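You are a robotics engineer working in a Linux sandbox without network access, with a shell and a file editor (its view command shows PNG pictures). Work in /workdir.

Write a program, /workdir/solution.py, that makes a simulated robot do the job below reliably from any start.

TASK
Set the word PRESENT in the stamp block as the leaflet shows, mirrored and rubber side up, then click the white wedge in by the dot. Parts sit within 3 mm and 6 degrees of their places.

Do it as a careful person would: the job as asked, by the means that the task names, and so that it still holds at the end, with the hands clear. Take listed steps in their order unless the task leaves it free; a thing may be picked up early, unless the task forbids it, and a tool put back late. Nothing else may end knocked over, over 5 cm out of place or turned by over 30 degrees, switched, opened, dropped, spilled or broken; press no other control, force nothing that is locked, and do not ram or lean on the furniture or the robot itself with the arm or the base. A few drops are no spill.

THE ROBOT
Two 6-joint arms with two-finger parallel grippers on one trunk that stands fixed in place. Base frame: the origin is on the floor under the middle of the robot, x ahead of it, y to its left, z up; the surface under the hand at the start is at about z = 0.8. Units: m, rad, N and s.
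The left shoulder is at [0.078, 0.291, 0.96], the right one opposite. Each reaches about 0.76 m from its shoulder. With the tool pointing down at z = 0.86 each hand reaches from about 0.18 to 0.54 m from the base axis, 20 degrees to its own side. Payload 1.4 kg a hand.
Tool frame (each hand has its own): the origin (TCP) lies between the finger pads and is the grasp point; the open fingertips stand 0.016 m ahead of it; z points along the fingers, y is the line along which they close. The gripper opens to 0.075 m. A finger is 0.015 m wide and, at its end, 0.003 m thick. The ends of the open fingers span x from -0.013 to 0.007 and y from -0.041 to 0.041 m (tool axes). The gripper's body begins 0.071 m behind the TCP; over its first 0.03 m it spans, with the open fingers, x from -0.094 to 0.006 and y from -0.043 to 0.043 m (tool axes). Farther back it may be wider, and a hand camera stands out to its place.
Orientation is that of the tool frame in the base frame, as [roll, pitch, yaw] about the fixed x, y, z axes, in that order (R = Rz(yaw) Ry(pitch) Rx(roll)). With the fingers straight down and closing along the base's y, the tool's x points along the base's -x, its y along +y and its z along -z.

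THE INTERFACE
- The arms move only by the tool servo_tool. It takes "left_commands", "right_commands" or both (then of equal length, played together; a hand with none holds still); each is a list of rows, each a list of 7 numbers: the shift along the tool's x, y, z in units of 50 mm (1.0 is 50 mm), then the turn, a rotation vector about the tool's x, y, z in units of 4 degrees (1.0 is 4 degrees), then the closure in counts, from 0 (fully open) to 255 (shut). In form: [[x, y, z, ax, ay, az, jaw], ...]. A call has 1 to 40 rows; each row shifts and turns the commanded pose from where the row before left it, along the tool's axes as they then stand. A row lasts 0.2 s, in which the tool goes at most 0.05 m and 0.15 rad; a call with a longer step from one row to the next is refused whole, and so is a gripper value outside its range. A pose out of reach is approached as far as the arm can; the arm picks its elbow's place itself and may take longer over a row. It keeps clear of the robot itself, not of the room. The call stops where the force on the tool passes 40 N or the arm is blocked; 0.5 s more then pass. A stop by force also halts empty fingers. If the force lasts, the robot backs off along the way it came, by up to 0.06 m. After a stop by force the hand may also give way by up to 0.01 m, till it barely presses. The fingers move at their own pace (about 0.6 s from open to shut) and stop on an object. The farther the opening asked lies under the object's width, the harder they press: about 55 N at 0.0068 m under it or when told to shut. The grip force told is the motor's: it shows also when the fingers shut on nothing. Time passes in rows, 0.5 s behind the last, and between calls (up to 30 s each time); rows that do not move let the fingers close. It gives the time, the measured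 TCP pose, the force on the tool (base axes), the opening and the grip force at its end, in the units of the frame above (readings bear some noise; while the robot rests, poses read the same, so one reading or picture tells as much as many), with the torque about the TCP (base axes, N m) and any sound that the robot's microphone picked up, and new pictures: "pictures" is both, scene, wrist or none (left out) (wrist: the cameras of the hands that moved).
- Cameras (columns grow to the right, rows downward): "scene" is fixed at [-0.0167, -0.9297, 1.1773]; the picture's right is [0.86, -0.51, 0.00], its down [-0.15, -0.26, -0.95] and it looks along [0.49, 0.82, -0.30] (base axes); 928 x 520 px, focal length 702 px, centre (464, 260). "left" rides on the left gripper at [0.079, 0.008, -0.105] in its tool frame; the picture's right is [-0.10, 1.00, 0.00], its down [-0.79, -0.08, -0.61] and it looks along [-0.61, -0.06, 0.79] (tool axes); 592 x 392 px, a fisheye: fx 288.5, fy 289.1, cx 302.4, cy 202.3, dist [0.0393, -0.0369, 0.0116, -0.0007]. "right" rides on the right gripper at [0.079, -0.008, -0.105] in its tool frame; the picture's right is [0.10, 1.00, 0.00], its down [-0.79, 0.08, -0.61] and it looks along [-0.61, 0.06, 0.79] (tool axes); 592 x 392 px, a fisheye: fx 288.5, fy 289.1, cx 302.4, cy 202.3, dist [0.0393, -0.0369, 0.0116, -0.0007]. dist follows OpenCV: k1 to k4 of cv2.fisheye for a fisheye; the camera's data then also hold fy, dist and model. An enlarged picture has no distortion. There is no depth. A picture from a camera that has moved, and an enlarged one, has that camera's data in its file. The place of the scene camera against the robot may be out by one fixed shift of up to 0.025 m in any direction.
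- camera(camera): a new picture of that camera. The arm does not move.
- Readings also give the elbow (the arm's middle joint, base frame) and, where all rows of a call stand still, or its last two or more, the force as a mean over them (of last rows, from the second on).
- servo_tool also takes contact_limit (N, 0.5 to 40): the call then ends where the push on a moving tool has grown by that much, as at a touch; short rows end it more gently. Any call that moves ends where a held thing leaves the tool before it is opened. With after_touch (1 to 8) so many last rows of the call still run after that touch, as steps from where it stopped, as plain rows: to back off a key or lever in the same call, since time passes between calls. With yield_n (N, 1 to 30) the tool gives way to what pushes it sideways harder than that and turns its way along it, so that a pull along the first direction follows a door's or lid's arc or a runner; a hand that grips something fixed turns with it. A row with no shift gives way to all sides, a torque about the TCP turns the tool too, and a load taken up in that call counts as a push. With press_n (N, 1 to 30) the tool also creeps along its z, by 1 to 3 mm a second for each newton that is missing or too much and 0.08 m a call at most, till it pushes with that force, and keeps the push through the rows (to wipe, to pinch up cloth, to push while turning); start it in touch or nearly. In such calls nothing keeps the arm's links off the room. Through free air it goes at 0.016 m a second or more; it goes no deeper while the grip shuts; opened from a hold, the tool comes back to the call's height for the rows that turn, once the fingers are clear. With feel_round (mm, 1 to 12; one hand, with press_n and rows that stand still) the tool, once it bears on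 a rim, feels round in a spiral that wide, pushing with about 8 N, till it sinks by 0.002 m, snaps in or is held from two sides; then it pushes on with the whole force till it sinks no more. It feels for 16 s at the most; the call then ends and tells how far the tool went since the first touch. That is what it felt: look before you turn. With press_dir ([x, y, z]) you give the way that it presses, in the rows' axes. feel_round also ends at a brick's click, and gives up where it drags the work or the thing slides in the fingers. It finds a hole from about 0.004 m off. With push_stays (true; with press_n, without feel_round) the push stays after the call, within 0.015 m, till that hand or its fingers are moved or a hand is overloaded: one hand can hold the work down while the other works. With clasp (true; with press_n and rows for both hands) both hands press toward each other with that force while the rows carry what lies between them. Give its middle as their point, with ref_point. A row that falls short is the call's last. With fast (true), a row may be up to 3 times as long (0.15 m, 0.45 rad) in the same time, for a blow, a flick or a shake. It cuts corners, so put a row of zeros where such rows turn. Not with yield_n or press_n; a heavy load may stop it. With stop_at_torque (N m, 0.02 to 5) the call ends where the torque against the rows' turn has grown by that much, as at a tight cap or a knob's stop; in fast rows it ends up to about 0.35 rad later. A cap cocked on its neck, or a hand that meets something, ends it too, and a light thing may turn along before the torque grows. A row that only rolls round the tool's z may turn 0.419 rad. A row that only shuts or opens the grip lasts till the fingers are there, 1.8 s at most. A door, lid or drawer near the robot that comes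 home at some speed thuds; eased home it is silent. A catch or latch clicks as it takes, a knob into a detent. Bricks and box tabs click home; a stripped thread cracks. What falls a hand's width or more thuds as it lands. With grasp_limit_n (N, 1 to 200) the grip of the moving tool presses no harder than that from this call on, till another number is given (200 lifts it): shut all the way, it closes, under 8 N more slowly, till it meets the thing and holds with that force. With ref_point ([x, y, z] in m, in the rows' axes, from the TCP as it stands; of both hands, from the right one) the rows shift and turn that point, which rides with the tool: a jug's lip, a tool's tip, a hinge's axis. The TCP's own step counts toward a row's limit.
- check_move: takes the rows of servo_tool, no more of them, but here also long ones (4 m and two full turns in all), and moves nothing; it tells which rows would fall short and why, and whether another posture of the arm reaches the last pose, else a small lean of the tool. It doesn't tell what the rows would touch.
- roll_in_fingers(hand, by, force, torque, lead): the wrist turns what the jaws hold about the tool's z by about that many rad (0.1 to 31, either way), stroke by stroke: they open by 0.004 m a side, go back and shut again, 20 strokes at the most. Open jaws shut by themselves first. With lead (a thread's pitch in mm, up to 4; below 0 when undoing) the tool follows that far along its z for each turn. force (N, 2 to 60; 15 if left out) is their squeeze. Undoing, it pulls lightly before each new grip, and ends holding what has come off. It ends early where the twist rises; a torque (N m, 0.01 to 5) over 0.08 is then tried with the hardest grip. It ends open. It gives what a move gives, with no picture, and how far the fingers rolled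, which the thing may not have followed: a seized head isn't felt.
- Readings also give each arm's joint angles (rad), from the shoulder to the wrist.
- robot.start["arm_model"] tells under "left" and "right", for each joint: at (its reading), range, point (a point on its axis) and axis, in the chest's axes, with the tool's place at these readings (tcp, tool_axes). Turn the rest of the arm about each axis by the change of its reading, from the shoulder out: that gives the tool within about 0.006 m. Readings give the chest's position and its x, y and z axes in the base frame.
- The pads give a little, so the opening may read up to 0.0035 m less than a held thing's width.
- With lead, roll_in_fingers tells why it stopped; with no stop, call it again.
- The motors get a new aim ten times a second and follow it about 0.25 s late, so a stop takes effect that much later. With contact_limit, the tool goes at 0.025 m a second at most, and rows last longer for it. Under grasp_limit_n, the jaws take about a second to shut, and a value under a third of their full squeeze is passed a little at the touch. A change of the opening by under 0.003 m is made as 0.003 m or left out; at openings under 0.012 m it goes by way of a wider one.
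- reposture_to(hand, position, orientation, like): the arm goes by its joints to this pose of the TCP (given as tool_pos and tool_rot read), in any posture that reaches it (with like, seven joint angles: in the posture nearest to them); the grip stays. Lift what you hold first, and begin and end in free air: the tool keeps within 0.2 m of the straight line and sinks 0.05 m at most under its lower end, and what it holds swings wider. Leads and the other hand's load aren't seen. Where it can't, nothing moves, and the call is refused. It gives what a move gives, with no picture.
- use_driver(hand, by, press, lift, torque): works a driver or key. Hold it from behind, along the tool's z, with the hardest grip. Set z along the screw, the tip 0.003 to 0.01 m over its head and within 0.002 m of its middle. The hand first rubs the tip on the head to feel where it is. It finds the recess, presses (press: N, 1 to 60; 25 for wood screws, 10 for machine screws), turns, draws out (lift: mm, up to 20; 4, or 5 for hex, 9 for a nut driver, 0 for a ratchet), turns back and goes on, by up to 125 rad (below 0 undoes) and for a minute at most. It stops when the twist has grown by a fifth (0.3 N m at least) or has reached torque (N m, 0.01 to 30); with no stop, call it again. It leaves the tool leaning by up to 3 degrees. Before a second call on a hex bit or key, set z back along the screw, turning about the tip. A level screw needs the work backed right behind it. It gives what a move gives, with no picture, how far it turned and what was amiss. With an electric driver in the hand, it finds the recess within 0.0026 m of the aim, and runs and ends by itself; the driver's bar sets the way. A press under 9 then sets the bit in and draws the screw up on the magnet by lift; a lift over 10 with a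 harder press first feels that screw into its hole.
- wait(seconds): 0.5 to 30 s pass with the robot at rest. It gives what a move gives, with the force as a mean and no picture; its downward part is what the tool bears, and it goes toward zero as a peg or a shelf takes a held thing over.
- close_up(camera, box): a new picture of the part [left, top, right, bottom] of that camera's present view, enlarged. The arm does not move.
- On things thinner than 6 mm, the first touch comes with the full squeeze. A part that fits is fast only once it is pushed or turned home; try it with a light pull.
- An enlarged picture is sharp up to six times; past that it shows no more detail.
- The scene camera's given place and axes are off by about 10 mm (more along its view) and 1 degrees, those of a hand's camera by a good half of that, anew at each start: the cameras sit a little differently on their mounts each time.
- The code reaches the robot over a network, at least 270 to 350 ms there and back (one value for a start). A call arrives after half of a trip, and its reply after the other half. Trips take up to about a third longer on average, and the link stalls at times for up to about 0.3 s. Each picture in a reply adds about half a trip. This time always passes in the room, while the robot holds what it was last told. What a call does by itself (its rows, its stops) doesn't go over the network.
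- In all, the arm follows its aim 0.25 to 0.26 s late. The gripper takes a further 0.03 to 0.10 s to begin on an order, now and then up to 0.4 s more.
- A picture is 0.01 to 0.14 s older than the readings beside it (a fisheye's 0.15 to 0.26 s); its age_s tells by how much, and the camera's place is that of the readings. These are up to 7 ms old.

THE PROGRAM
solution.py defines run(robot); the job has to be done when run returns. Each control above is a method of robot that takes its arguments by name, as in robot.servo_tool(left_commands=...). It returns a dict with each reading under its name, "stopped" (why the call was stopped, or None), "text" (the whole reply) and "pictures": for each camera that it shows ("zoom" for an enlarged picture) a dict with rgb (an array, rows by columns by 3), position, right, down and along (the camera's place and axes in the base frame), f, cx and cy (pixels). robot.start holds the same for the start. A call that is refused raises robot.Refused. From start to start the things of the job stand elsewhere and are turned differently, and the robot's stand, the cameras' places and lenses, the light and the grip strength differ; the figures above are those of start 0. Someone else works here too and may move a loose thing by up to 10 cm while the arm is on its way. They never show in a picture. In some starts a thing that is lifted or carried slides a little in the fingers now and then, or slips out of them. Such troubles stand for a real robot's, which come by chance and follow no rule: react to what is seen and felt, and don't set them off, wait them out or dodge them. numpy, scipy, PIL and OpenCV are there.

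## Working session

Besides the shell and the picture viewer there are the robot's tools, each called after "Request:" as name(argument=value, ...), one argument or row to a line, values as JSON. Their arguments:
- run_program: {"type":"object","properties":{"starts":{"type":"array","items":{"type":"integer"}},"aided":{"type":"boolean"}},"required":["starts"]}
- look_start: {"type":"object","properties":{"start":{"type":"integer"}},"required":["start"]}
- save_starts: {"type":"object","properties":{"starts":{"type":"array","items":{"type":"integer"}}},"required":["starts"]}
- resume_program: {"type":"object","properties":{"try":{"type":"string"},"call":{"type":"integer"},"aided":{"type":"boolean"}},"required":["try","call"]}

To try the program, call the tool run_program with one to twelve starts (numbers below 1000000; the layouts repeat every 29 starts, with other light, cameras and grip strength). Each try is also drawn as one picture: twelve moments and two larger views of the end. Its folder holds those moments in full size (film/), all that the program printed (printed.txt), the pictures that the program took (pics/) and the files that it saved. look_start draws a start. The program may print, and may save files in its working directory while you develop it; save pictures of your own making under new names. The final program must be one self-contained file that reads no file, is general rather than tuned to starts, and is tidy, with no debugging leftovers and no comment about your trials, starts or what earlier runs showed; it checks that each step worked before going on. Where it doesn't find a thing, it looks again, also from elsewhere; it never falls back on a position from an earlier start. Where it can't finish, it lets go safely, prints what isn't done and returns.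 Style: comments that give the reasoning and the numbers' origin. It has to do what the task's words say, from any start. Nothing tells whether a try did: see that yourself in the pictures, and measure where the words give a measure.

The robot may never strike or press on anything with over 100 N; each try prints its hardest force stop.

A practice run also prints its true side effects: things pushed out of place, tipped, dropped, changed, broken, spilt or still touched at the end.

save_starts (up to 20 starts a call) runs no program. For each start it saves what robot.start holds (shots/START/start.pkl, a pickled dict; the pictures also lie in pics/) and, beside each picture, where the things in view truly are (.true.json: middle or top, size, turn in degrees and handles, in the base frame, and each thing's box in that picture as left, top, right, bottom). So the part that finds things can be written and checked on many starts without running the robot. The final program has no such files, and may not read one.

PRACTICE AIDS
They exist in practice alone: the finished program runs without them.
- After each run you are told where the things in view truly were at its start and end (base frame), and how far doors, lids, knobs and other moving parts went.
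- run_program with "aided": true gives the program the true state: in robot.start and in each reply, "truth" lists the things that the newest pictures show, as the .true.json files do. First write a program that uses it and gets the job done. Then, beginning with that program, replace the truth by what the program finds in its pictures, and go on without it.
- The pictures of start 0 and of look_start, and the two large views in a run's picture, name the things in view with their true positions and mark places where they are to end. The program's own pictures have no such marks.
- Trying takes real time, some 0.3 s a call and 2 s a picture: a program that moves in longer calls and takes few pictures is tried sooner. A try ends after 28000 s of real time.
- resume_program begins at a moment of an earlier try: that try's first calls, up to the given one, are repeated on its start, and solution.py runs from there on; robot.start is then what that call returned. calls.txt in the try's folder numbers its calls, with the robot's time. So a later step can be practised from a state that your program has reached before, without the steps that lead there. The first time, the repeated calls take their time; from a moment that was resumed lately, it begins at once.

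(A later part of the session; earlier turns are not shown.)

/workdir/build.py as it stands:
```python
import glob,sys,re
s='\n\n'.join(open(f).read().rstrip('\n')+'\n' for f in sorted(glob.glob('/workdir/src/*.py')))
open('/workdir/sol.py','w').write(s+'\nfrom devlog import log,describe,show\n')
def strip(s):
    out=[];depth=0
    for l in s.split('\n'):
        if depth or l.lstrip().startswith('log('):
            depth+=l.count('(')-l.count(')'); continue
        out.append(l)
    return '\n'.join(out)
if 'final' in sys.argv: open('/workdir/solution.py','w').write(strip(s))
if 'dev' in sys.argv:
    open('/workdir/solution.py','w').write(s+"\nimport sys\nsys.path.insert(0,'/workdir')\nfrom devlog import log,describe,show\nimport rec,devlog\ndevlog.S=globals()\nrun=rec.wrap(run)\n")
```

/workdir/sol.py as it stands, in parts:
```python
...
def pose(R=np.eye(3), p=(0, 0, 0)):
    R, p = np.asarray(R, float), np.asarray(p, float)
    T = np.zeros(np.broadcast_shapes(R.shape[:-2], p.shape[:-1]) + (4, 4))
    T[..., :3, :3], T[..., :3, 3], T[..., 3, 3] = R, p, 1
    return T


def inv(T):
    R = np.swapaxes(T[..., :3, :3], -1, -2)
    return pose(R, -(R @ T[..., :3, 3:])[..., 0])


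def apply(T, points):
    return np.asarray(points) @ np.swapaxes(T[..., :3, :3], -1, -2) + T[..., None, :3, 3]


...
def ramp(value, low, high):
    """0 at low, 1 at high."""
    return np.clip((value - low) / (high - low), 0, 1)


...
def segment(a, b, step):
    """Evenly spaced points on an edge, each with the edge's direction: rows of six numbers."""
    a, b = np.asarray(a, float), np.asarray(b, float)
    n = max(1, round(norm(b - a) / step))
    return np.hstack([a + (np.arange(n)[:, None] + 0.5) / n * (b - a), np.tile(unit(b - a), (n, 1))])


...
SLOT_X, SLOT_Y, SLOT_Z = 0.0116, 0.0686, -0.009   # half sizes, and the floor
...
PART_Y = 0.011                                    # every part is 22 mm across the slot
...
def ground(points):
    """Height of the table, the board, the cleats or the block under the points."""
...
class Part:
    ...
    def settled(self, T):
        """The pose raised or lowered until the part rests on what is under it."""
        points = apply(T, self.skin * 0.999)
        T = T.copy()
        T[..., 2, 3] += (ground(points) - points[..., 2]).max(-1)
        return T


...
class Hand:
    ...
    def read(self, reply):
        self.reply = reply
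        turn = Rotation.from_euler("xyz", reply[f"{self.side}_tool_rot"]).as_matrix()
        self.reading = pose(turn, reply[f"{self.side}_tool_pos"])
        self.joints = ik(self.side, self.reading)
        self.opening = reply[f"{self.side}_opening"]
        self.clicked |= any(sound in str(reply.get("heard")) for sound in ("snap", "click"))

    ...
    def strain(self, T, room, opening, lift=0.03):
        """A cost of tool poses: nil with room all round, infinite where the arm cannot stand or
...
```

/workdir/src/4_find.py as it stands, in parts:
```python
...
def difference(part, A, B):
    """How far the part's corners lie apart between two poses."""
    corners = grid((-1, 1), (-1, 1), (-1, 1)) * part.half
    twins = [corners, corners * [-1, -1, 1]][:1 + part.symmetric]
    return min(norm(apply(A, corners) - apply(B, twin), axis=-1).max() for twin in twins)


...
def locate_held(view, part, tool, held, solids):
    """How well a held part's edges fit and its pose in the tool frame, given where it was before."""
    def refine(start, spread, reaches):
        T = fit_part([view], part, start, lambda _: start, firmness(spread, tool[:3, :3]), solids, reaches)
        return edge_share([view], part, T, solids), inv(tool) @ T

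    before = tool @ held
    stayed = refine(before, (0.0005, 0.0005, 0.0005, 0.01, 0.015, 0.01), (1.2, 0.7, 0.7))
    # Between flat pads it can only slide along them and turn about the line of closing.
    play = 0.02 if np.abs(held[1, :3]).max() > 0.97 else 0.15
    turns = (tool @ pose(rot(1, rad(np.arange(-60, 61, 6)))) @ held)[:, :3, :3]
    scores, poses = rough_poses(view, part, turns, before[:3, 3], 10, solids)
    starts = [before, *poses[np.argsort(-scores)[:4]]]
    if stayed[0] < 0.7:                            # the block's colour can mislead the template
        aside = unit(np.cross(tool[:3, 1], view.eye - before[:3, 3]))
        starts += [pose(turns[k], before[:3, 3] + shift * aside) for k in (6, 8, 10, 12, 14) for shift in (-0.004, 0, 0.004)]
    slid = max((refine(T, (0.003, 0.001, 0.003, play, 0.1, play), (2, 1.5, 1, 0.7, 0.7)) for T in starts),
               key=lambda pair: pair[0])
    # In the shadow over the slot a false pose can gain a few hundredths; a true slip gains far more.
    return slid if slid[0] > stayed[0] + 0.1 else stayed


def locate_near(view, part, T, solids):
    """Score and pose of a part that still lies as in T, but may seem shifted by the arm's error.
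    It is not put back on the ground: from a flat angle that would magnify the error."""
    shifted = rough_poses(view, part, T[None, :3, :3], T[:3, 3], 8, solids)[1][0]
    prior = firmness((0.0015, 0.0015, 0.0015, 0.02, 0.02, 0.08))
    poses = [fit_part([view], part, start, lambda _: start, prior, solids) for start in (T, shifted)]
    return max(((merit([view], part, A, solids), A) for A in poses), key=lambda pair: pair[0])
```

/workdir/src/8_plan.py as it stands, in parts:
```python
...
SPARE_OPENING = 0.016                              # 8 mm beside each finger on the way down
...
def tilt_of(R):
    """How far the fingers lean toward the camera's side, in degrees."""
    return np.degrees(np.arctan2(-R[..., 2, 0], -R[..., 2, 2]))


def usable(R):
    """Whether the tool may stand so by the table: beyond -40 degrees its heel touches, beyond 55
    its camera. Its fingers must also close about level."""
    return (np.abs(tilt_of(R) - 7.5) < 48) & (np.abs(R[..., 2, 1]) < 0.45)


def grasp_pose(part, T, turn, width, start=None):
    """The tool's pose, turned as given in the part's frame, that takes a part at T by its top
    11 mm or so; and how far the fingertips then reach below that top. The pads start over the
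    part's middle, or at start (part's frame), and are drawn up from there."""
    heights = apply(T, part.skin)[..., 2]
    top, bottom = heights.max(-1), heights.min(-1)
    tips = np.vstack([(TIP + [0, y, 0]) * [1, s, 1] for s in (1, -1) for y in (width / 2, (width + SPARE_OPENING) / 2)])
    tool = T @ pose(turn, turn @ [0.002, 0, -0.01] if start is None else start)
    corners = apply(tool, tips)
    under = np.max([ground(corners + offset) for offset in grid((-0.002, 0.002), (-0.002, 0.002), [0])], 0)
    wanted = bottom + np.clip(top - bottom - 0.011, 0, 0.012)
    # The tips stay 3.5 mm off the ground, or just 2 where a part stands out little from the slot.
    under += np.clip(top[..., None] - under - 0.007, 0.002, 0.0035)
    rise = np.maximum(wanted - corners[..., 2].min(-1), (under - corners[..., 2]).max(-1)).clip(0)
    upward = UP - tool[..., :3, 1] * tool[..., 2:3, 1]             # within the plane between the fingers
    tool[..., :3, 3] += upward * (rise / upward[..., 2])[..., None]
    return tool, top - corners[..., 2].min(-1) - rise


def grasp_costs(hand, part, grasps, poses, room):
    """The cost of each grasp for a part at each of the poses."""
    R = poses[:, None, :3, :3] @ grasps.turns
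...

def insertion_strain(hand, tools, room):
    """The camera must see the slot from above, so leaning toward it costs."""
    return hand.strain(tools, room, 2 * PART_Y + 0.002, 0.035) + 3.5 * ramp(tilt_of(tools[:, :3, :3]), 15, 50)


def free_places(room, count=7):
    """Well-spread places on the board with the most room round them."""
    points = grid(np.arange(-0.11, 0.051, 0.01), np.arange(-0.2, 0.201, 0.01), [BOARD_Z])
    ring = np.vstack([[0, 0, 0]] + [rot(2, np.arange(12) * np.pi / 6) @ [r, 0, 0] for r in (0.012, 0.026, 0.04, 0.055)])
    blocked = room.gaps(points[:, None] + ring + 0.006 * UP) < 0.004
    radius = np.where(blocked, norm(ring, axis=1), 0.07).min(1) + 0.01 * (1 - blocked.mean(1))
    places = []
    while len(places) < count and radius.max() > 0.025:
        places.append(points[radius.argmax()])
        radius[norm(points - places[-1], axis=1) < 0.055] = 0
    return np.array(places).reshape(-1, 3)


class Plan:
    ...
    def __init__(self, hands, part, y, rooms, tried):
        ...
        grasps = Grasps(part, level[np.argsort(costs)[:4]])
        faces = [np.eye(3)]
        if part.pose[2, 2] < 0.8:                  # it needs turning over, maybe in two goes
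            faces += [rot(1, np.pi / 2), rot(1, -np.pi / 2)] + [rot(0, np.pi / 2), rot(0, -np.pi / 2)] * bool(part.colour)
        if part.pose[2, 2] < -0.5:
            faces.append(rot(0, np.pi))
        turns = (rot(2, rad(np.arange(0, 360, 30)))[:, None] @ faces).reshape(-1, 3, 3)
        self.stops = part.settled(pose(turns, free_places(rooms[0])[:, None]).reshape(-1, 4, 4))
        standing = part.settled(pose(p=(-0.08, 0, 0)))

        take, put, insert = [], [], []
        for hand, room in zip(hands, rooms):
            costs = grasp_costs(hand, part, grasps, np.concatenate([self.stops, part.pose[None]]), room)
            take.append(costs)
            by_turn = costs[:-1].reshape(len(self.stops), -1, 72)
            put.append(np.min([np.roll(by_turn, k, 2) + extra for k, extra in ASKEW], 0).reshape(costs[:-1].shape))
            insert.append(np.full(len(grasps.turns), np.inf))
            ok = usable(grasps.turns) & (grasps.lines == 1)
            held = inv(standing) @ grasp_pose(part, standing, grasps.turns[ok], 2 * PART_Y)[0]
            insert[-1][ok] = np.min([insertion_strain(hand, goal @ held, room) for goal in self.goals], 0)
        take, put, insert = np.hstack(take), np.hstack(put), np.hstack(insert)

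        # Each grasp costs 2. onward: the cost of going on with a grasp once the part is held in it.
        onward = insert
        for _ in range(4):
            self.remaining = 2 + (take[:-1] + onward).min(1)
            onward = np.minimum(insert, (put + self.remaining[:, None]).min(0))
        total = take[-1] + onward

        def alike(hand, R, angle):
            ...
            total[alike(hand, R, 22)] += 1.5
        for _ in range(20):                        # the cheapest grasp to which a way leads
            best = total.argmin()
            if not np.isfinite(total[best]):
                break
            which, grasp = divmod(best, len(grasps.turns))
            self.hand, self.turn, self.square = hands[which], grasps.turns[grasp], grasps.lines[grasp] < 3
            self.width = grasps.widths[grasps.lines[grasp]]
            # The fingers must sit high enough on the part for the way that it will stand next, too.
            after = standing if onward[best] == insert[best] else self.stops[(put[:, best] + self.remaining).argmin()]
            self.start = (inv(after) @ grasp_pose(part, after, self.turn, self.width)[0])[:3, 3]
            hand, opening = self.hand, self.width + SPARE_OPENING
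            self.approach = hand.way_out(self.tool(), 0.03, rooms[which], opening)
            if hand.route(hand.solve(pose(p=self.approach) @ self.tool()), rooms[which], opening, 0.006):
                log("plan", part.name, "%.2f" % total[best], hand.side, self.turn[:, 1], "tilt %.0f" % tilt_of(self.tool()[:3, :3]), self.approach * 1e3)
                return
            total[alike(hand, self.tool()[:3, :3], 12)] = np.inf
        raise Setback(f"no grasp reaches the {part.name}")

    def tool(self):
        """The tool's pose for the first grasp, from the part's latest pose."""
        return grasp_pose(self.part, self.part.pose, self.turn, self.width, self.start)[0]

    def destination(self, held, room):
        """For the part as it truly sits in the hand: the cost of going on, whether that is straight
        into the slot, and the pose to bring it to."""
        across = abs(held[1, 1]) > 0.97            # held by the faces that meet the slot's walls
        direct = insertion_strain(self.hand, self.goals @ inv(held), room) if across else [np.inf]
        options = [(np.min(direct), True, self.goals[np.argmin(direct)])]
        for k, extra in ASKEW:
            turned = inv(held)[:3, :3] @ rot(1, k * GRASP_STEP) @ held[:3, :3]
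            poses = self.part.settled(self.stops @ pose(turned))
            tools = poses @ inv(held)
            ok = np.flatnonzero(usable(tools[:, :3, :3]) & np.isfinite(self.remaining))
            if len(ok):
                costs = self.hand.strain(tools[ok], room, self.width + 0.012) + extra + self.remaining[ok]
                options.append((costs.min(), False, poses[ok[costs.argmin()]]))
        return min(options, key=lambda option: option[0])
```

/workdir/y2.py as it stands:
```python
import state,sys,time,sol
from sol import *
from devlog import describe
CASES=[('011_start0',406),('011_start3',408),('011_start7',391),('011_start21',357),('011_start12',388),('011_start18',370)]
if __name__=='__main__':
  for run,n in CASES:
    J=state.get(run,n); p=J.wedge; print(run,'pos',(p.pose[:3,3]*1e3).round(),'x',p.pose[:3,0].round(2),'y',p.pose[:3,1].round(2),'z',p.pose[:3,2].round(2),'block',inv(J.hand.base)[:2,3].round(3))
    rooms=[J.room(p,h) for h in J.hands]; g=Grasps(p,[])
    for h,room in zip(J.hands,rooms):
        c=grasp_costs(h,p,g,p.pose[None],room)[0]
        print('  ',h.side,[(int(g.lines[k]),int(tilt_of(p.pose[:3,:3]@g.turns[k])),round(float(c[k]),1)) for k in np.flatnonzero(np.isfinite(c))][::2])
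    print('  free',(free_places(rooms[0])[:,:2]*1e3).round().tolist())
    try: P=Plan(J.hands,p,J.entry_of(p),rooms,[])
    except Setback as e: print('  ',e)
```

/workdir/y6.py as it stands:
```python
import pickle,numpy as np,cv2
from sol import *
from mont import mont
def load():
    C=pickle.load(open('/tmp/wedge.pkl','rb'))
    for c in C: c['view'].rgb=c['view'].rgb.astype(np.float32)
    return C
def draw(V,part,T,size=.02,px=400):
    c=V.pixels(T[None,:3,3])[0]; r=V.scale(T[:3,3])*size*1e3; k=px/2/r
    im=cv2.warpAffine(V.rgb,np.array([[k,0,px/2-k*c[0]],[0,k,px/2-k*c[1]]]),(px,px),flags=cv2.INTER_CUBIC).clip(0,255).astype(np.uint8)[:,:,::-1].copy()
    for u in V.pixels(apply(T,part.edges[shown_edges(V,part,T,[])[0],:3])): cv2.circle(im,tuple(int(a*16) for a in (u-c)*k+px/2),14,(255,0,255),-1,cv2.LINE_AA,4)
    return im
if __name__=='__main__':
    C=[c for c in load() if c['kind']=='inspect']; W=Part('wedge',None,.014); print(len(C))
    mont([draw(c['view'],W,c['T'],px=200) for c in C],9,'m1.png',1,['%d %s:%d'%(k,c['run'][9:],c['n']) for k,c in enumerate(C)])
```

View /workdir/m1.png

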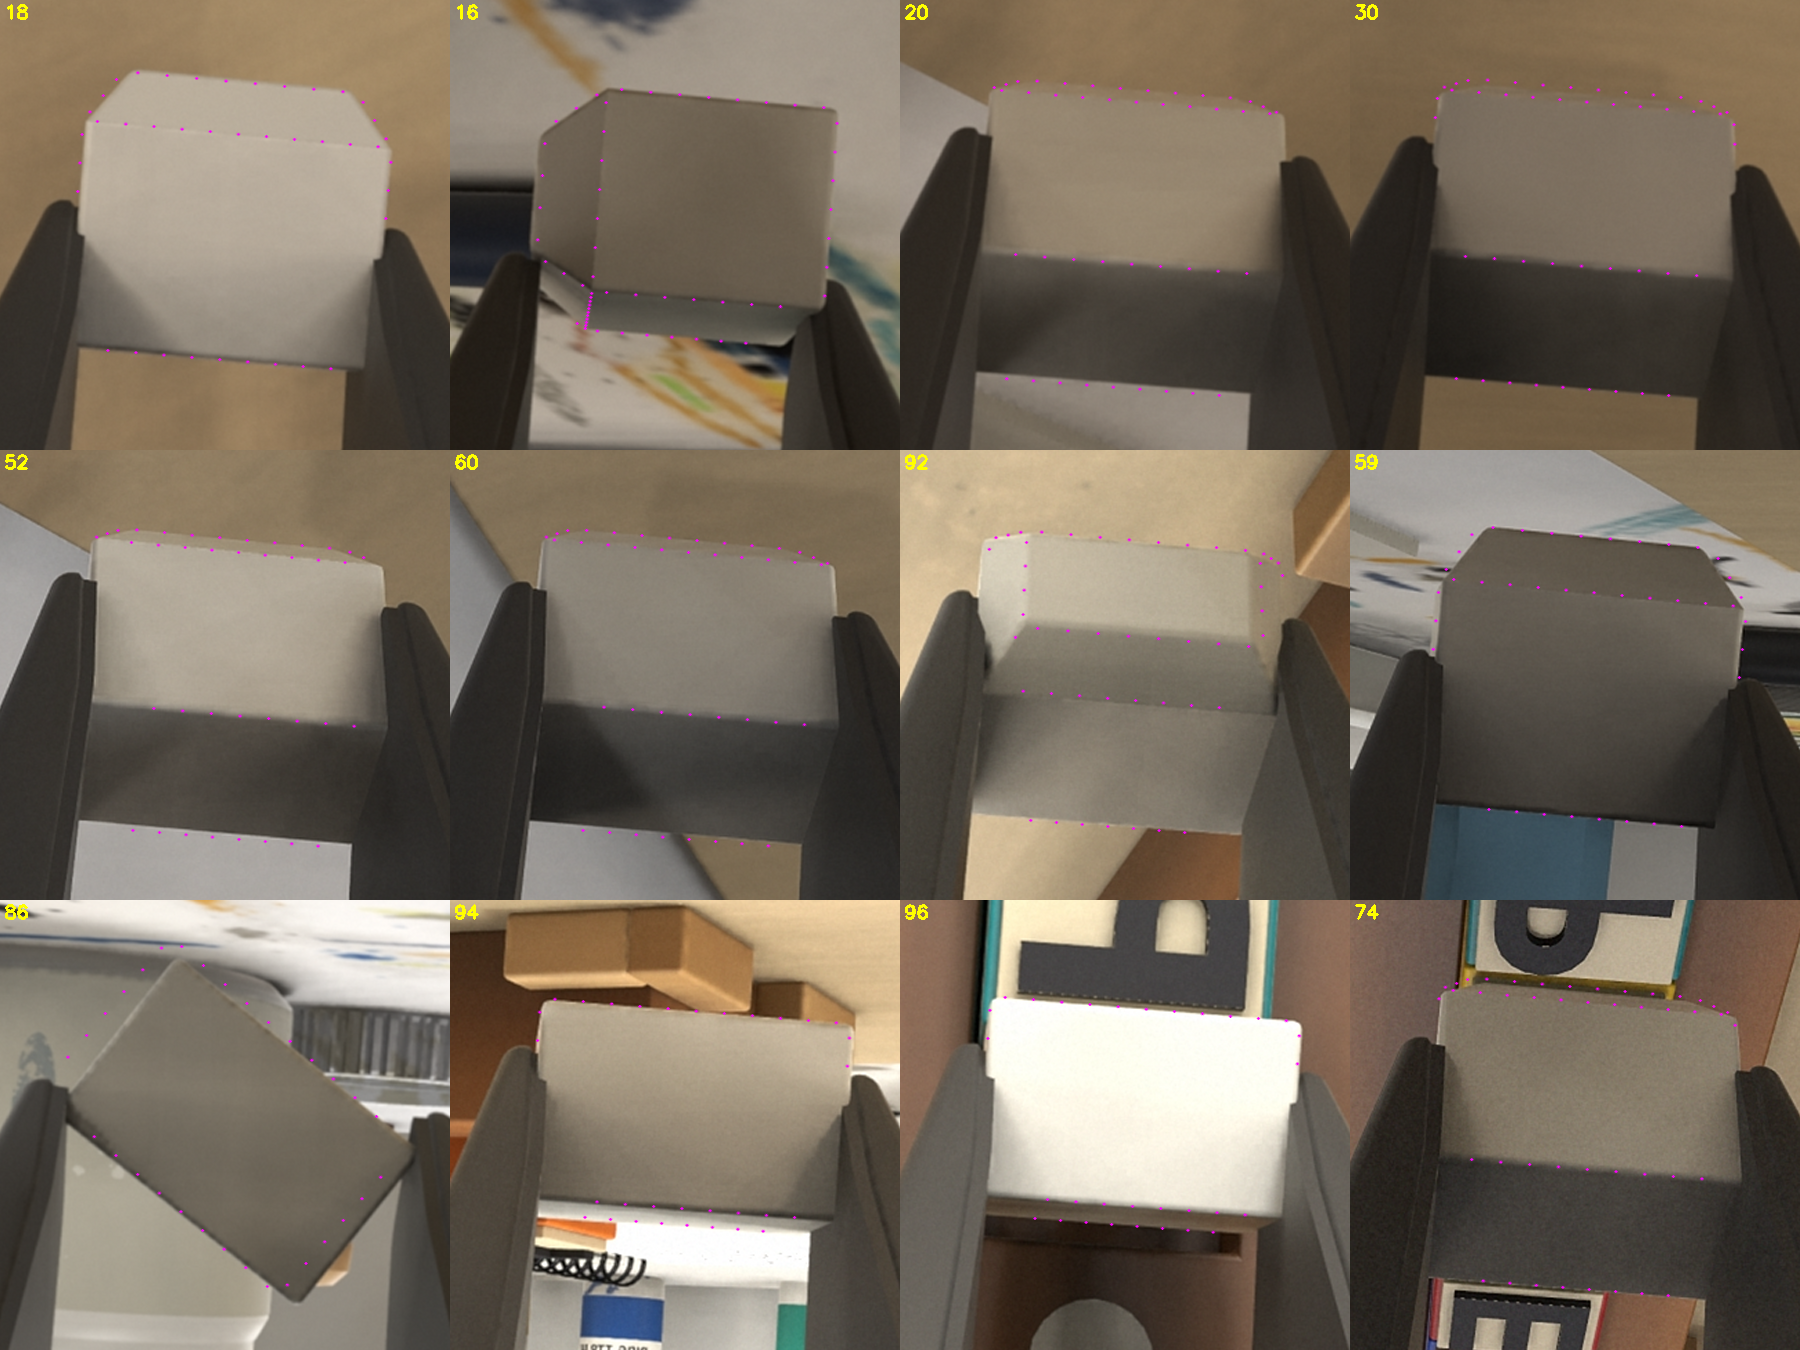

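```bash
cd /workdir && python3 - <<'E'
s=open('src/4_find.py').read()
old=s[s.index("    slid = max((refine("):s.index("def locate_near")]
new='''    slid = [refine(T, (0.003, 0.001, 0.003, play, 0.1, play), (2, 1.5, 1, 0.7, 0.7)) for T in starts]
    # In the shadow over the slot a false pose can gain a tenth, the more the farther it may go;
    # a true slip gains far more.
    gains = [score - stayed[0] - 0.08 - 10 * difference(part, now, held) for score, now in slid]
    return slid[np.argmax(gains)] if max(gains) > 0 else stayed


'''
s=s.replace(old,new); open('src/4_find.py','w').write(s)
E
python3 build.py; python3 y8.py h; python3 y2.py
```

```text
(0, 0, 0, 0, 0, 0) score min 0.45 med 0.67 err med 0.1 47 ['20 0.79 2', '30 0.71 2', '52 0.78 3', '60 0.76 3', '86 0.69 2', '94 0.72 4'] 6
(0.7, 0, -0.7, 0, 2, 0) score min 0.47 med 0.68 err med 1.5 47 ['20 0.79 2', '30 0.71 2', '52 0.78 3', '54 0.67 2', '60 0.76 3', '86 0.69 2'] 6
(2, 0, -2, 0, -12, 0) score min 0.49 med 0.69 err med 1.3 47 ['18 0.74 2', '20 0.80 2', '30 0.72 2', '48 0.70 2', '52 0.78 2', '54 0.69 3', '60 0.77 2', '74 0.64 4', '80 0.49 4', '94 0.74 2', '96 0.73 5'] 11
(-3, 0, -2, 0, 10, 0) score min 0.48 med 0.70 err med 1.3 47 ['8 0.68 5', '20 0.80 2', '48 0.70 4', '52 0.78 2', '60 0.77 2', '68 0.68 2', '74 0.64 4', '86 0.67 4', '94 0.73 3', '96 0.74 5'] 10
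011_start0 pos [  43. -121.  -16.] x [-0. -0.  1.] y [ 0.3  -0.95 -0.  ] z [0.95 0.3  0.  ] block [0.506 0.037]
   left []
   right [(1, 20, 0.3), (1, 30, 0.3), (1, 40, 0.4), (1, 50, 0.6)]
  free [[-110.0, -200.0], [-110.0, -140.0], [-110.0, -80.0], [-110.0, 60.0], [-110.0, 120.0], [-60.0, -170.0], [-20.0, 160.0]]
   no grasp reaches the wedge
011_start3 pos [ 57. -91. -16.] x [-0.04  0.07 -1.  ] y [-0.9  -0.44  0.01] z [-0.43  0.9   0.08] block [0.498 0.082]
   left [(1, 30, 0.6), (2, 49, 1.4)]
   right [(2, 49, 1.4), (2, 39, 1.1), (2, 29, 1.0)]
  free [[-110.0, -200.0], [-110.0, -140.0], [-110.0, -80.0], [-110.0, 60.0], [-110.0, 120.0], [-60.0, -170.0], [-20.0, 160.0]]
   no grasp reaches the wedge
011_start7 pos [  92. -149.  -25.] x [-0.53 -0.11 -0.84] y [ 0.21 -0.98 -0.  ] z [-0.82 -0.18  0.54] block [ 0.587 -0.085]
   left []
   right [(1, 27, 0.1), (1, 37, 0.1), (1, 47, 0.3)]
  free [[-110.0, -200.0], [-110.0, -140.0], [-110.0, -80.0], [-110.0, 60.0], [-110.0, 120.0], [-60.0, -170.0], [-20.0, 160.0]]
   no grasp reaches the wedge
011_start21 pos [  83. -129.  -20.] x [-0.62 -0.06 -0.78] y [ 0.78  0.08 -0.62] z [ 0.1  -0.99 -0.01] block [ 0.452 -0.013]
   left []
   right [(2, 51, 0.9), (2, 16, 0.7), (2, 26, 0.7), (2, 36, 0.7), (2, 46, 0.8)]
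  free [[-110.0, -200.0], [-110.0, -140.0], [-110.0, -80.0], [-110.0, 60.0], [-110.0, 120.0], [-60.0, -170.0], [-20.0, 160.0]]
   no grasp reaches the wedge
011_start12 pos [  63. -115.  -17.] x [ 0.  0. -1.] y [-0.64 -0.77 -0.  ] z [-0.77  0.64 -0.  ] block [0.458 0.088]
   left [(1, 25, 0.3), (1, 35, 0.4), (1, 45, 0.6)]
   right [(1, -15, 0.5), (1, 40, 0.5), (1, 50, 0.7), (2, 45, 1.0), (2, 35, 0.9), (2, 25, 0.8)]
  free [[-110.0, -200.0], [-110.0, -140.0], [-110.0, -80.0], [-110.0, 60.0], [-110.0, 120.0], [-60.0, -170.0], [-20.0, 160.0]]
   no grasp reaches the wedge
011_start18 pos [ 71. -99. -16.] x [-0. -0. -1.] y [-0.34 -0.94  0.  ] z [-0.94  0.34  0.  ] block [0.505 0.041]
   left [(1, 39, 0.5), (1, 49, 0.6)]
   right [(1, 29, 0.4), (1, 39, 0.5), (1, 49, 0.6), (2, 39, 0.8), (2, 29, 0.7)]
  free [[-110.0, -190.0], [-110.0, -130.0], [-110.0, -70.0], [-110.0, 60.0], [-110.0, 120.0], [-60.0, -160.0], [-20.0, -200.0]]
   no grasp reaches the wedge
```

```bash
cd /workdir && grep -h "grip " runs/011_*/log.txt | awk '{print $5,$7,$8}' | sort | awk '{k=$2; n[k]++; s[k]+=$1; f[k]+=$3} END{for(k in n) print k,n[k],s[k]/n[k],f[k]/n[k]}'; for s in 0 12 18 21 25 3; do echo == $s; grep -e "destination.*True" -e slid -e "\] seat " runs/011_start$s/log.txt | cut -c1-150 | awk '/seat R/{p=1} p' | head -9; done
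```

```text
20.0 1 19.1 58.7
16.0 3 14.8667 54.3333
19.0 3 17.9333 53.7667
21.0 6 19.85 54.8167
30.5 1 28.9 55
24.0 1 22.8 53.3
17.0 1 16 52.7
28.7 1 28.4 58.4
26.5 1 24.6 53.3
22.0 141 20.9021 55.3638
15.0 5 13.86 56.06
== 0
[357 575] seat R 0.87 rival 0.75 (-0.1 -29.0 2.9) yaw -90 tilt 0 ERR [ 0.9 -1.   0.9] dyaw 0 ttilt 0 
[372 601] destination 1.78 True (0.0 -52.0 5.0) yaw -90 tilt 0 tilt 30
[383 618] slid 0.004 lag 5.1 [4.5, -2.8, -1.3]
[387 621] seat P 0.82 rival 0.61 (0.6 -48.8 3.0) yaw -91 tilt 0 ERR [0.6 0.2 1. ] dyaw 0 ttilt 0 
[390 627] seat T 0.86 rival 0.71 (-0.3 59.8 2.9) yaw -90 tilt 0 ERR [ 0.7 -0.2  0.9] dyaw 0 ttilt 0 
[391 627] seat N 0.87 rival 0.60 (-0.0 40.3 2.9) yaw -90 tilt 0 ERR [-0.  -0.7  0.9] dyaw -180 ttilt 0 
[392 627] seat E 0.84 rival 0.71 (0.3 21.8 2.9) yaw -90 tilt 0 ERR [ 0.3 -0.2  0.9] dyaw -0 ttilt 0 
[393 627] seat S 0.70 rival 0.68 (0.3 6.3 3.0) yaw -90 tilt 0 ERR [0.3 0.3 1. ] dyaw -0 ttilt 0 
[394 627] seat E 0.77 rival 0.61 (-0.1 -9.0 2.9) yaw -90 tilt 0 ERR [-0.1  0.   0.9] dyaw -0 ttilt 0 
== 12
[295 510] seat R 0.85 rival 0.56 (0.6 -27.0 3.0) yaw -90 tilt 0 ERR [0.6 1.  1. ] dyaw -0 ttilt 0 
[309 533] destination 1.18 True (0.0 -51.9 5.0) yaw -90 tilt 0 tilt -15
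[320 551] slid 0.004 lag 4.9 [3.5, -3.1, -0.9]
[324 555] seat P 0.28 rival 0.89 (-1.1 -49.1 3.0) yaw -90 tilt 0 ERR [-0.1 10.9 -0. ] dyaw 0 ttilt 51 
[360 624] destination 0.18 True (0.0 -51.9 5.0) yaw -90 tilt 0 tilt 15
[371 641] slid 0.004 lag 4.4 [2.4, -2.4, -0.7]
[375 645] seat P 0.79 rival 0.69 (0.6 -46.6 3.0) yaw -90 tilt 0 ERR [0.6 0.4 1. ] dyaw -0 ttilt 0 
[378 650] seat T 0.92 rival 0.78 (0.3 59.1 3.0) yaw -90 tilt 0 ERR [0.3 0.1 1. ] dyaw -0 ttilt 0 
[379 650] seat N 0.87 rival 0.75 (0.4 39.6 2.8) yaw -90 tilt 0 ERR [ 0.4 -0.4  0.8] dyaw -0 ttilt 0 
== 18
[319 522] seat R 0.80 rival 0.61 (-0.5 -28.0 3.1) yaw -90 tilt 0 ERR [-0.5 -1.   1.1] dyaw -0 ttilt 0 
[334 547] destination 1.70 True (0.0 -51.9 5.0) yaw -90 tilt 0 tilt 25
[347 567] slid 0.004 lag 4.6 [7.2, -6.2, 0.8]
[351 572] seat P 0.87 rival 0.65 (0.4 -47.4 2.9) yaw -89 tilt 0 ERR [0.4 0.6 0.9] dyaw -0 ttilt 0 
[354 577] seat T 0.85 rival 0.71 (0.3 60.1 3.0) yaw -90 tilt 0 ERR [0.3 1.1 1. ] dyaw -0 ttilt 0 
[355 577] seat N 0.81 rival 0.65 (-0.1 40.5 2.8) yaw -90 tilt 0 ERR [0.9 0.5 0.8] dyaw -0 ttilt 0 
[356 577] seat E 0.77 rival 0.68 (0.0 21.7 2.8) yaw -91 tilt 0 ERR [1.  0.7 0.8] dyaw -1 ttilt 0 
[357 577] seat S 0.71 rival 0.67 (0.1 6.3 2.9) yaw -90 tilt 0 ERR [0.1 0.3 0.9] dyaw -0 ttilt 0 
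[358 577] seat E 0.78 rival 0.71 (-0.2 -9.3 2.8) yaw -90 tilt 0 ERR [0.8 0.7 0.8] dyaw -0 ttilt 0 
== 21
[308 518] seat R 0.89 rival 0.61 (-0.5 -30.7 3.0) yaw -90 tilt 0 ERR [0.5 0.3 1. ] dyaw -0 ttilt 0 
[323 544] destination 0.91 True (0.0 -53.4 5.0) yaw -90 tilt 0 tilt 20
[334 560] slid 0.004 lag 4.0 [4.4, -5.5, -1.1]
[338 564] seat P 0.87 rival 0.53 (0.3 -46.7 2.9) yaw -90 tilt 0 ERR [1.3 0.3 0.9] dyaw 1 ttilt 0 
[341 569] seat T 0.82 rival 0.68 (-0.1 59.8 3.0) yaw -90 tilt 0 ERR [0.9 0.8 1. ] dyaw 0 ttilt 0 
[342 569] seat N 0.79 rival 0.59 (0.1 40.3 2.9) yaw -90 tilt 0 ERR [0.1 0.3 0.9] dyaw 0 ttilt 0 
[343 569] seat E 0.82 rival 0.69 (-0.1 21.6 2.8) yaw -90 tilt 0 ERR [0.9 0.6 0.8] dyaw -0 ttilt 0 
[344 569] seat S 0.73 rival 0.67 (-0.3 5.9 2.9) yaw -90 tilt 0 ERR [ 0.7 -0.1  0.9] dyaw -0 ttilt 0 
[345 569] seat E 0.82 rival 0.68 (-0.5 -9.6 2.8) yaw -90 tilt 0 ERR [0.5 0.4 0.8] dyaw -0 ttilt 0 
== 25
[311 495] seat R 0.88 rival 0.64 (-0.2 -27.0 3.2) yaw -90 tilt 0 ERR [-0.2 -1.   1.2] dyaw 0 ttilt 0 
[328 528] destination 1.08 True (0.0 -51.9 5.0) yaw -90 tilt 0 tilt 26
[339 544] slid 0.004 lag 1.3 [-3.3, -1.8, 0.3]
[340 546] slid 0.007 lag 3.1 [-5.0, -3.0, -0.4]
[344 549] seat P 0.85 rival 0.62 (-0.1 -45.4 3.0) yaw -89 tilt 0 ERR [-1.1 -0.4  1. ] dyaw 0 ttilt 0 
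[347 554] seat T 0.74 rival 0.59 (-0.4 59.6 3.0) yaw -90 tilt 0 ERR [-0.4 -0.4  1. ] dyaw 0 ttilt 0 
[348 554] seat N 0.78 rival 0.52 (-0.3 40.3 3.0) yaw -90 tilt 0 ERR [-1.3 -0.7  1. ] dyaw -180 ttilt 0 
[349 554] seat E 0.79 rival 0.63 (-0.5 21.6 2.9) yaw -90 tilt 0 ERR [-0.5 -0.4  0.9] dyaw 0 ttilt 0 
[350 554] seat S 0.76 rival 0.72 (-0.6 5.9 3.0) yaw -90 tilt 0 ERR [-0.6 -1.1  1. ] dyaw 0 ttilt 0 
== 3
[364 624] seat R 0.82 rival 0.53 (0.5 -27.7 3.0) yaw -90 tilt 0 ERR [0.5 0.3 1. ] dyaw -0 ttilt 0 
[379 645] destination 0.19 True (0.0 -51.9 5.0) yaw -90 tilt 0 tilt 15
[392 664] slid 0.004 lag 3.6 [5.0, -3.5, 1.0]
[396 667] seat P 0.75 rival 0.67 (0.3 -45.2 3.1) yaw -90 tilt 0 ERR [1.3 0.8 1.1] dyaw -0 ttilt 0 
[399 672] seat T 0.88 rival 0.74 (-0.2 59.1 3.0) yaw -90 tilt 0 ERR [0.8 0.1 1. ] dyaw 0 ttilt 0 
[400 672] seat N 0.86 rival 0.77 (0.1 39.6 2.9) yaw -90 tilt 0 ERR [ 1.1 -0.4  0.9] dyaw 180 ttilt 0 
[401 672] seat E 0.88 rival 0.73 (0.4 20.9 2.9) yaw -90 tilt 0 ERR [ 0.4 -0.1  0.9] dyaw -0 ttilt 0 
[402 672] seat S 0.87 rival 0.85 (0.2 5.5 2.9) yaw -90 tilt 0 ERR [ 1.2 -0.5  0.9] dyaw -0 ttilt 0 
[403 672] seat E 0.85 rival 0.72 (0.4 -10.2 2.9) yaw -90 tilt 0 ERR [ 1.4 -0.2  0.9] dyaw -0 ttilt 0 
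```

```bash
cd /workdir && python3 - <<'E'
s=open('src/8_plan.py').read()
s=s.replace('''def grasp_pose(part, T, turn, width, start=None):''','''def overhang(part, T, tool):
    """How far the fingers stand out past a part in the slot toward its neighbour, counting them
    as high as that one's body reaches."""
    edges = apply(tool, np.vstack([segment((0.006, 0, 0.0165), (0.007, 0, -0.012), 0.001),
                                   segment((-0.006, 0, 0.0165), (-0.027, 0, -0.012), 0.001)])[:, :3])
    return np.where(edges[..., 2] < 0.013, edges[..., 1], -1).max(-1) - apply(T, part.skin)[..., 1].max(-1)


def grasp_pose(part, T, turn, width, start=None):''')
s=s.replace('''    tool[..., :3, 3] += upward * (rise / upward[..., 2])[..., None]
''','''    tool[..., :3, 3] += upward * (rise / upward[..., 2])[..., None]
    # In the slot they keep to the part's free side: its neighbour is as wide, and would catch them.
    across = (ground(T[..., :3, 3]) == SLOT_Z) & (np.abs(tool[..., 0, 1]) > 0.9)
    if across.any():
        tool[..., 1, 3] -= across * np.clip(overhang(part, T, tool) + 0.001, 0, 0.005)
''')
old=s[s.index('def insertion_strain'):s.index('def free_places')]
new='''def insertion_strain(hand, part, goal, tools, room):
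    """The camera must see the slot from above, so leaning toward it costs; as does each millimetre
    by which the fingers would meet the row before the part does."""
    return (hand.strain(tools, room, 2 * PART_Y + SPARE_OPENING, 0.035) + 3.5 * ramp(tilt_of(tools[:, :3, :3]), 15, 50)
            + 600 * overhang(part, goal, tools).clip(0))


'''
s=s.replace(old,new)
s=s.replace('''        standing = part.settled(pose(p=(-0.08, 0, 0)))

''','''
''')
s=s.replace('''            insert.append(np.full(len(grasps.turns), np.inf))
            ok = usable(grasps.turns) & (grasps.lines == 1)
            held = inv(standing) @ grasp_pose(part, standing, grasps.turns[ok], 2 * PART_Y)[0]
            insert[-1][ok] = np.min([insertion_strain(hand, goal @ held, room) for goal in self.goals], 0)
        take, put, insert = np.hstack(take), np.hstack(put), np.hstack(insert)
''','''            insert.append(np.full((len(self.goals), len(grasps.turns)), np.inf))
            ok = usable(grasps.turns) & (grasps.lines == 1)
            for goal, costs in zip(self.goals, insert[-1]):
                costs[ok] = insertion_strain(hand, part, goal, grasp_pose(part, goal, grasps.turns[ok], 2 * PART_Y)[0], room)
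        take, put, by_goal = np.hstack(take), np.hstack(put), np.hstack(insert)
        insert = by_goal.min(0)
''')
s=s.replace('''            # The fingers must sit high enough on the part for the way that it will stand next, too.
            after = standing if onward[best] == insert[best] else self.stops[(put[:, best] + self.remaining).argmin()]
''','''            # The fingers must also sit right on the part for the way that it will stand next.
            after = (self.goals[by_goal[:, best].argmin()] if onward[best] == insert[best]
                     else self.stops[(put[:, best] + self.remaining).argmin()])
''')
s=s.replace("direct = insertion_strain(self.hand, self.goals @ inv(held), room) if across else [np.inf]","direct = insertion_strain(self.hand, self.part, self.goals, self.goals @ inv(held), room) if across else [np.inf]")
open('src/8_plan.py','w').write(s)
E
python3 build.py; python3 y2.py | grep -v -e free -e "^   left" -e "^   right"; cat u5.py
```

```text
011_start0 pos [  43. -121.  -16.] x [-0. -0.  1.] y [ 0.3  -0.95 -0.  ] z [0.95 0.3  0.  ] block [0.506 0.037]
[0 0] plan wedge 3.77 right [ 0. -1.  0.] tilt 20 [ 0.003 -0.01  30.   ]
011_start3 pos [ 57. -91. -16.] x [-0.04  0.07 -1.  ] y [-0.9  -0.44  0.01] z [-0.43  0.9   0.08] block [0.498 0.082]
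[0 0] plan wedge 4.54 left [ 0. -1.  0.] tilt 35 [ 0.174  0.084 30.   ]
011_start7 pos [  92. -149.  -25.] x [-0.53 -0.11 -0.84] y [ 0.21 -0.98 -0.  ] z [-0.82 -0.18  0.54] block [ 0.587 -0.085]
[0 0] plan wedge 0.37 right [ 0. -1.  0.] tilt 28 [ 0.027 -0.125 30.   ]
011_start21 pos [  83. -129.  -20.] x [-0.62 -0.06 -0.78] y [ 0.78  0.08 -0.62] z [ 0.1  -0.99 -0.01] block [ 0.452 -0.013]
[0 0] plan wedge 4.86 right [ 0.  0. -1.] tilt 12 [ 0.021 -0.206 30.   ]
011_start12 pos [  63. -115.  -17.] x [ 0.  0. -1.] y [-0.64 -0.77 -0.  ] z [-0.77  0.64 -0.  ] block [0.458 0.088]
[0 0] plan wedge 3.16 left [ 0. -1.  0.] tilt 50 [-0.02  -0.024 30.   ]
011_start18 pos [ 71. -99. -16.] x [-0. -0. -1.] y [-0.34 -0.94  0.  ] z [-0.94  0.34  0.  ] block [0.505 0.041]
[0 0] plan wedge 3.55 left [ 0. -1.  0.] tilt 50 [ 0.009  0.024 30.   ]
import pickle,time,sys,data,glob
from sol import *
import sol as _S
import sol
from devlog import *
class R: pass
LAST=[0]
def _l(*a): LAST[0]=a
_S.log=_l
def poses_of(part,t,B):
    c=np.array(t['centre'])-B; out=[]
    tilt=rad(t['tilt']); h=t['foot_top_z'][1]-t['foot_top_z'][0]
    for ax,sg in product((0,1),(1,-1)):
        T=pose(rot(2,rad(t['yaw']))@rot(ax,sg*tilt),c); z=apply(T,part.skin)[:,2]
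        out.append((abs(np.ptp(z)-h)+abs(part.settled(T)[2,3]-c[2]),T))
    return part.settled(min(out,key=lambda p:p[0])[1])
def setup(s):
    st=pickle.load(open(f'shots/{s}/start.pkl','rb')); r=R(); r.start=st; J=Job(r); B=data.block(s); TR=data.truth(s)
    for h in J.hands: h.base=pose(p=-B); h.joints=h.home
    L=[t for t in TR if 'leaflet' in t['name']]
    J.leaflet=pose(rot(2,rad(L[0]['yaw']+90)),np.r_[(np.array(L[0]['centre'])-B)[:2],TABLE_Z]) if L else pose(rot(2,rad(2 if s==2 else -1)),(-.003,-.487 if s==2 else -.48,TABLE_Z))
    TR.sort(key=lambda t:t['centre'][1])
    for p in J.parts:
        tt=[t for t in TR if t['name'].startswith(p.colour+' letter' if p.colour else 'locking')]
        if tt: p.pose=poses_of(p,tt[0],B); p.lost=False; TR.remove(tt[0])
    return J,B
if __name__=='__main__':
  for s in (list(map(int,sys.argv[1:])) or range(29)):
    J,B=setup(s); out=[]; t0=time.time()
    for p in J.word:
        if p.pose is None: out.append(p.name+'?'); continue
        y=J.place_of(p); seq=''
        for k in range(5):
            try: P=Plan(J.hands,p,y-(.007 if p.colour else .0006),[J.room(p,h) for h in J.hands],[])
            except Setback: seq+='!'; c0=99; break
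            if k==0: c0=float(LAST[0][2])
            if not P.hand.route(P.hand.solve(pose(p=P.approach)@P.tool()),J.room(hand=P.hand),P.width+SPARE_OPENING,.015): seq+='~'
            if abs(P.approach[0])+abs(P.approach[1])>.008: seq+='/'
            h=P.hand; T=P.tool(); g=h.clearances(h.solve(T),J.room(p,h),P.width+SPARE_OPENING).min()
            held=inv(T)@p.pose; c,direct,D=P.destination(held,J.room(p,h))
            seq+='%s%+d>%+d'%(h.side[0]+'D'*(not P.square)+('[%.0f]'%(g*1e3) if g<.002 else ''),tilt_of(T[:3,:3]),tilt_of((D@inv(held))[:3,:3]))
            if direct: break
            p.pose=p.settled(flattened(D))
        p.pose=pose(rot(2,-np.pi/2),(0,y,SLOT_Z+p.half[2]))
        out+=['%s %.1f %s'%(p.name[0],c0,seq)]*int(c0>2.9 or '[' in seq or '~' in seq or '/' in seq or not p.colour)
    print(s,B[:2],' | '.join(out),'%.0fs'%(time.time()-t0),flush=True)
```

```bash
cd /workdir && (python3 u5.py > /tmp/u5.txt 2>&1 &); for s in 2 8 14 20 25; do echo == $s; grep -e "press" -e "seat wedge" -e "down " -e "destination.*True" runs/011_start$s/log.txt | cut -c1-150 | awk '/-6[0-9]\.[0-9] 3.0\)/{p=1} p' ; done; cat rec.py
```

```text
== 2
[696 1123] destination 1.36 True (0.0 -61.7 3.0) yaw -90 tilt 0 tilt 16
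[706 1137] down [-0.6  0.3 -6.8] [0. 0. 0.] [0.  0.1 0.1] [-1.0, -0.2, 1.4]
[710 1143] seat wedge 0.83 rival 0.74 (-0.1 -61.6 2.4) yaw -89 tilt 0 ERR [-1.1  0.4  0.4] dyaw -0 ttilt 0 
[710 1143] press 0.41674988693300824 right (0.0 -61.9 27.0) yaw -45 tilt 180
[715 1154] pressed 14 [  0.519 -61.207  10.168] [0.3, 2.5, 12.5] snap
[719 1158] seat wedge 0.81 rival 0.81 (-0.4 -61.8 0.7) yaw -90 tilt 0 ERR [-0.4  0.2  0.7] dyaw -1 ttilt 0 
== 8
[344 553] destination 0.86 True (0.0 -61.6 3.0) yaw 90 tilt 0 tilt 15
[354 566] down [-0.5  3.  -5. ] [0. 0. 0.] [7.9 0.2 0.1] [-2.0, -0.3, 1.6]
[358 571] seat wedge 0.79 rival 0.77 (-0.5 -61.4 2.6) yaw 90 tilt 0 ERR [-0.5 -0.4  0.6] dyaw 1 ttilt 0 
[358 571] press 0.2036101378690431 right (-0.0 -61.9 27.0) yaw 150 tilt 180
[363 584] pressed 14 [  0.155 -61.583  10.419] [2.5, 1.0, 12.1] snap
[367 588] seat wedge 0.75 rival 0.74 (-0.1 -61.2 1.6) yaw 89 tilt 0 ERR [-0.1  0.8  1.6] dyaw 0 ttilt 0 
== 14
[349 572] destination 1.53 True (0.0 -61.1 3.0) yaw -90 tilt 0 tilt 21
[410 669] destination 1.74 True (0.0 -61.1 3.0) yaw -90 tilt 0 tilt 20
[420 683] down [-0.5 -0.9 -6.7] [0. 0. 0.] [-0.1 -0.1 -0. ] [1.9, 1.2, 4.8]
[424 688] seat wedge 0.79 rival 0.74 (-0.3 -61.8 2.9) yaw -90 tilt 0 ERR [0.7 0.2 0.9] dyaw 180 ttilt 0 
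[424 688] press 0.6289964392037446 right (-1.2 -61.2 26.9) yaw -30 tilt 175
[429 700] pressed 14 [  0.805 -62.97   10.392] [-0.3, 4.4, 11.3] None
[430 703] pressed 22 [  2.114 -62.619   8.409] [-4.4, 1.6, 20.5] None
[431 706] pressed 30 [  3.293 -62.075   6.266] [-10.9, -1.5, 25.9] None
[435 710] seat wedge 0.73 rival 0.73 (-0.4 -61.5 0.6) yaw -90 tilt 0 ERR [-0.4 -0.5  0.6] dyaw 177 ttilt 0 
[445 730] press 0.6755269939103623 right (-1.2 -61.2 26.9) yaw -30 tilt 175
[450 744] pressed 14 [  2.16  -61.314  10.392] [0.9, 2.8, 11.3] None
[451 747] pressed 22 [  2.693 -61.817   7.842] [-4.9, 0.7, 20.0] snap
[455 751] seat wedge 0.76 rival 0.71 (-0.3 -61.5 0.6) yaw 92 tilt 0 ERR [-0.3 -0.5  0.6] dyaw -1 ttilt 0 
== 20
[513 910] destination 0.92 True (0.0 -62.1 3.0) yaw -90 tilt 0 tilt 14
[588 1034] destination 0.78 True (0.0 -62.1 3.0) yaw -90 tilt 0 tilt 14
[598 1049] down [-0.7  0.4 -6.6] [0. 0. 0.] [-0.2 -0.1 -0.1] [0.7, 0.0, 1.5]
[602 1054] seat wedge 0.76 rival 0.72 (-0.1 -62.2 3.1) yaw -90 tilt 0 ERR [-0.1 -1.2  1.1] dyaw 1 ttilt 0 
[602 1054] press 0.31010562928627944 right (-0.0 -61.9 27.0) yaw 135 tilt 180
[607 1068] pressed 14 [  0.418 -61.401   9.909] [3.3, 1.1, 11.7] None
[608 1071] pressed 22 [  0.357 -60.809   7.891] [-0.2, -2.6, 19.5] snap
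[612 1075] seat wedge 0.71 rival 0.68 (0.1 -60.8 1.3) yaw -91 tilt 0 ERR [0.1 0.2 1.3] dyaw 0 ttilt 0 
== 25
[438 710] destination 0.60 True (0.0 -61.4 3.0) yaw 90 tilt 0 tilt 15
[526 839] destination 1.31 True (0.0 -61.4 3.0) yaw -90 tilt 0 tilt 15
[536 853] down [-0.1 -0.3 -7.5] [0. 0. 0.] [-0.1 -0.1  0.1] [-3.3, -1.5, 0.6]
[540 858] seat wedge 0.79 rival 0.73 (-0.2 -62.1 3.0) yaw -90 tilt 0 ERR [-0.2 -1.1  1. ] dyaw 0 ttilt 0 
[540 858] press 0.3214805809258424 right (-1.4 -61.9 26.9) yaw 180 tilt 175
[546 871] pressed 14 [  2.367 -60.049  10.36 ] [5.1, 1.7, 11.7] None
[547 875] pressed 22 [  3.608 -60.868   7.522] [-3.0, -0.5, 17.3] snap
[551 878] seat wedge 0.77 rival 0.76 (0.0 -60.3 1.0) yaw -90 tilt 0 ERR [0.  1.7 1. ] dyaw 0 ttilt 0 
"""dev wrapper: logs every call+reply (pictures by file reference) and redirects prints to log.txt"""
import pickle,sys,os,glob,time,numpy as np,cv2,traceback
NOW=[0,0.]; TRUE={}; LIMIT=[1300]
STD=('stopped','text','t','truth','pictures','taken')
def note(r):
    if 'truth' in r and r.get('pictures'):
        TRUE['all']=r['truth']
        for t in r['truth']:
            if t['name']=='stamp block': TRUE['B']=(np.array(t['centre'])+[0,0,.012],t['yaw'])
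    odd={k:v for k,v in r.items() if k not in STD and not k.startswith(('left_','right_','chest','head pan','stops so')) and 'times; it' not in k and 'joints allow' not in k}
    if odd or r.get('stopped'): print('[%d] ODD'%NOW[0],r.get('stopped'),odd)
class Rec:
    def __init__(s,robot):
        s._r=robot; s.start=robot.start; s.Refused=robot.Refused; s._f=open('rec.pkl','wb'); s._n=0; s.n=0
        s._dump('start',{},robot.start)
    def _dump(s,name,kw,r):
        r=dict(r); pics={}
        for k,p in r.get('pictures',{}).items():
            p=dict(p); p['rgb']=cv2.imencode('.png',p['rgb'],[cv2.IMWRITE_PNG_COMPRESSION,1])[1]; pics[k]=p
        r['pictures']=pics
        pickle.dump((name,kw,r),s._f); s._f.flush()
    def note(s,**kw): pickle.dump(('note',kw,{'pictures':{}}),s._f)
    def __getattr__(s,name):
        f=getattr(s._r,name)
        def g(**kw):
            s.n+=1
            try: r=f(**kw)
            except s.Refused as e:
                s._dump(name,kw,{'refused':str(e)}); print('REFUSED',name,e); raise
            NOW[0]=s.n; NOW[1]=r.get('t',NOW[1]); s._dump(name,kw,r); note(r)
            if NOW[1]>LIMIT[0]: raise RuntimeError('dev time limit')
            return r
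        return g
def load(d):
    out=[]
    with open(d+'/rec.pkl','rb') as f:
        while True:
            try: out.append(pickle.load(f))
            except Exception: break
    return out
def decode(r):
    r=dict(r); r['pictures']={k:dict(p,rgb=cv2.imdecode(p['rgb'],1)) for k,p in r['pictures'].items()}; return r
def wrap(fn):
    def run(robot):
        out=sys.stdout; sys.stdout=open('log.txt','w',buffering=1); t=time.time(); c=time.process_time()
        try: fn(Rec(robot))
        except Exception: traceback.print_exc(file=sys.stdout); print(traceback.format_exc()[-600:],file=out)
        finally:
            print('real %.0f s, cpu %.0f s, %d MB'%(time.time()-t,time.process_time()-c,__import__('resource').getrusage(0).ru_maxrss/1e3)); sys.stdout.close(); sys.stdout=out
            print(''.join(open('log.txt').readlines()[-2:])[-300:])
    return run

class Replay:
    """plays a recorded try back to the program"""
    class Refused(Exception): pass
    class End(BaseException): pass
    def __init__(s,d,stop=10**9):
        s.L=[x for x in load(d) if x[0]!='note']; s.start=decode(s.L[0][2]); s.n=0; s.stop=stop
    def __getattr__(s,name):
        def g(**kw):
            s.n+=1
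            if s.n>=len(s.L) or s.n>s.stop: raise s.End('end')
            n,k,r=s.L[s.n]
            if n!=name: raise s.End('diverged at %d: %s for %s'%(s.n,name,n))
            if 'refused' in r: raise s.Refused(r['refused'])
            NOW[0]=s.n; NOW[1]=r.get('t',NOW[1]); note(r); return decode(r)
        return g
```

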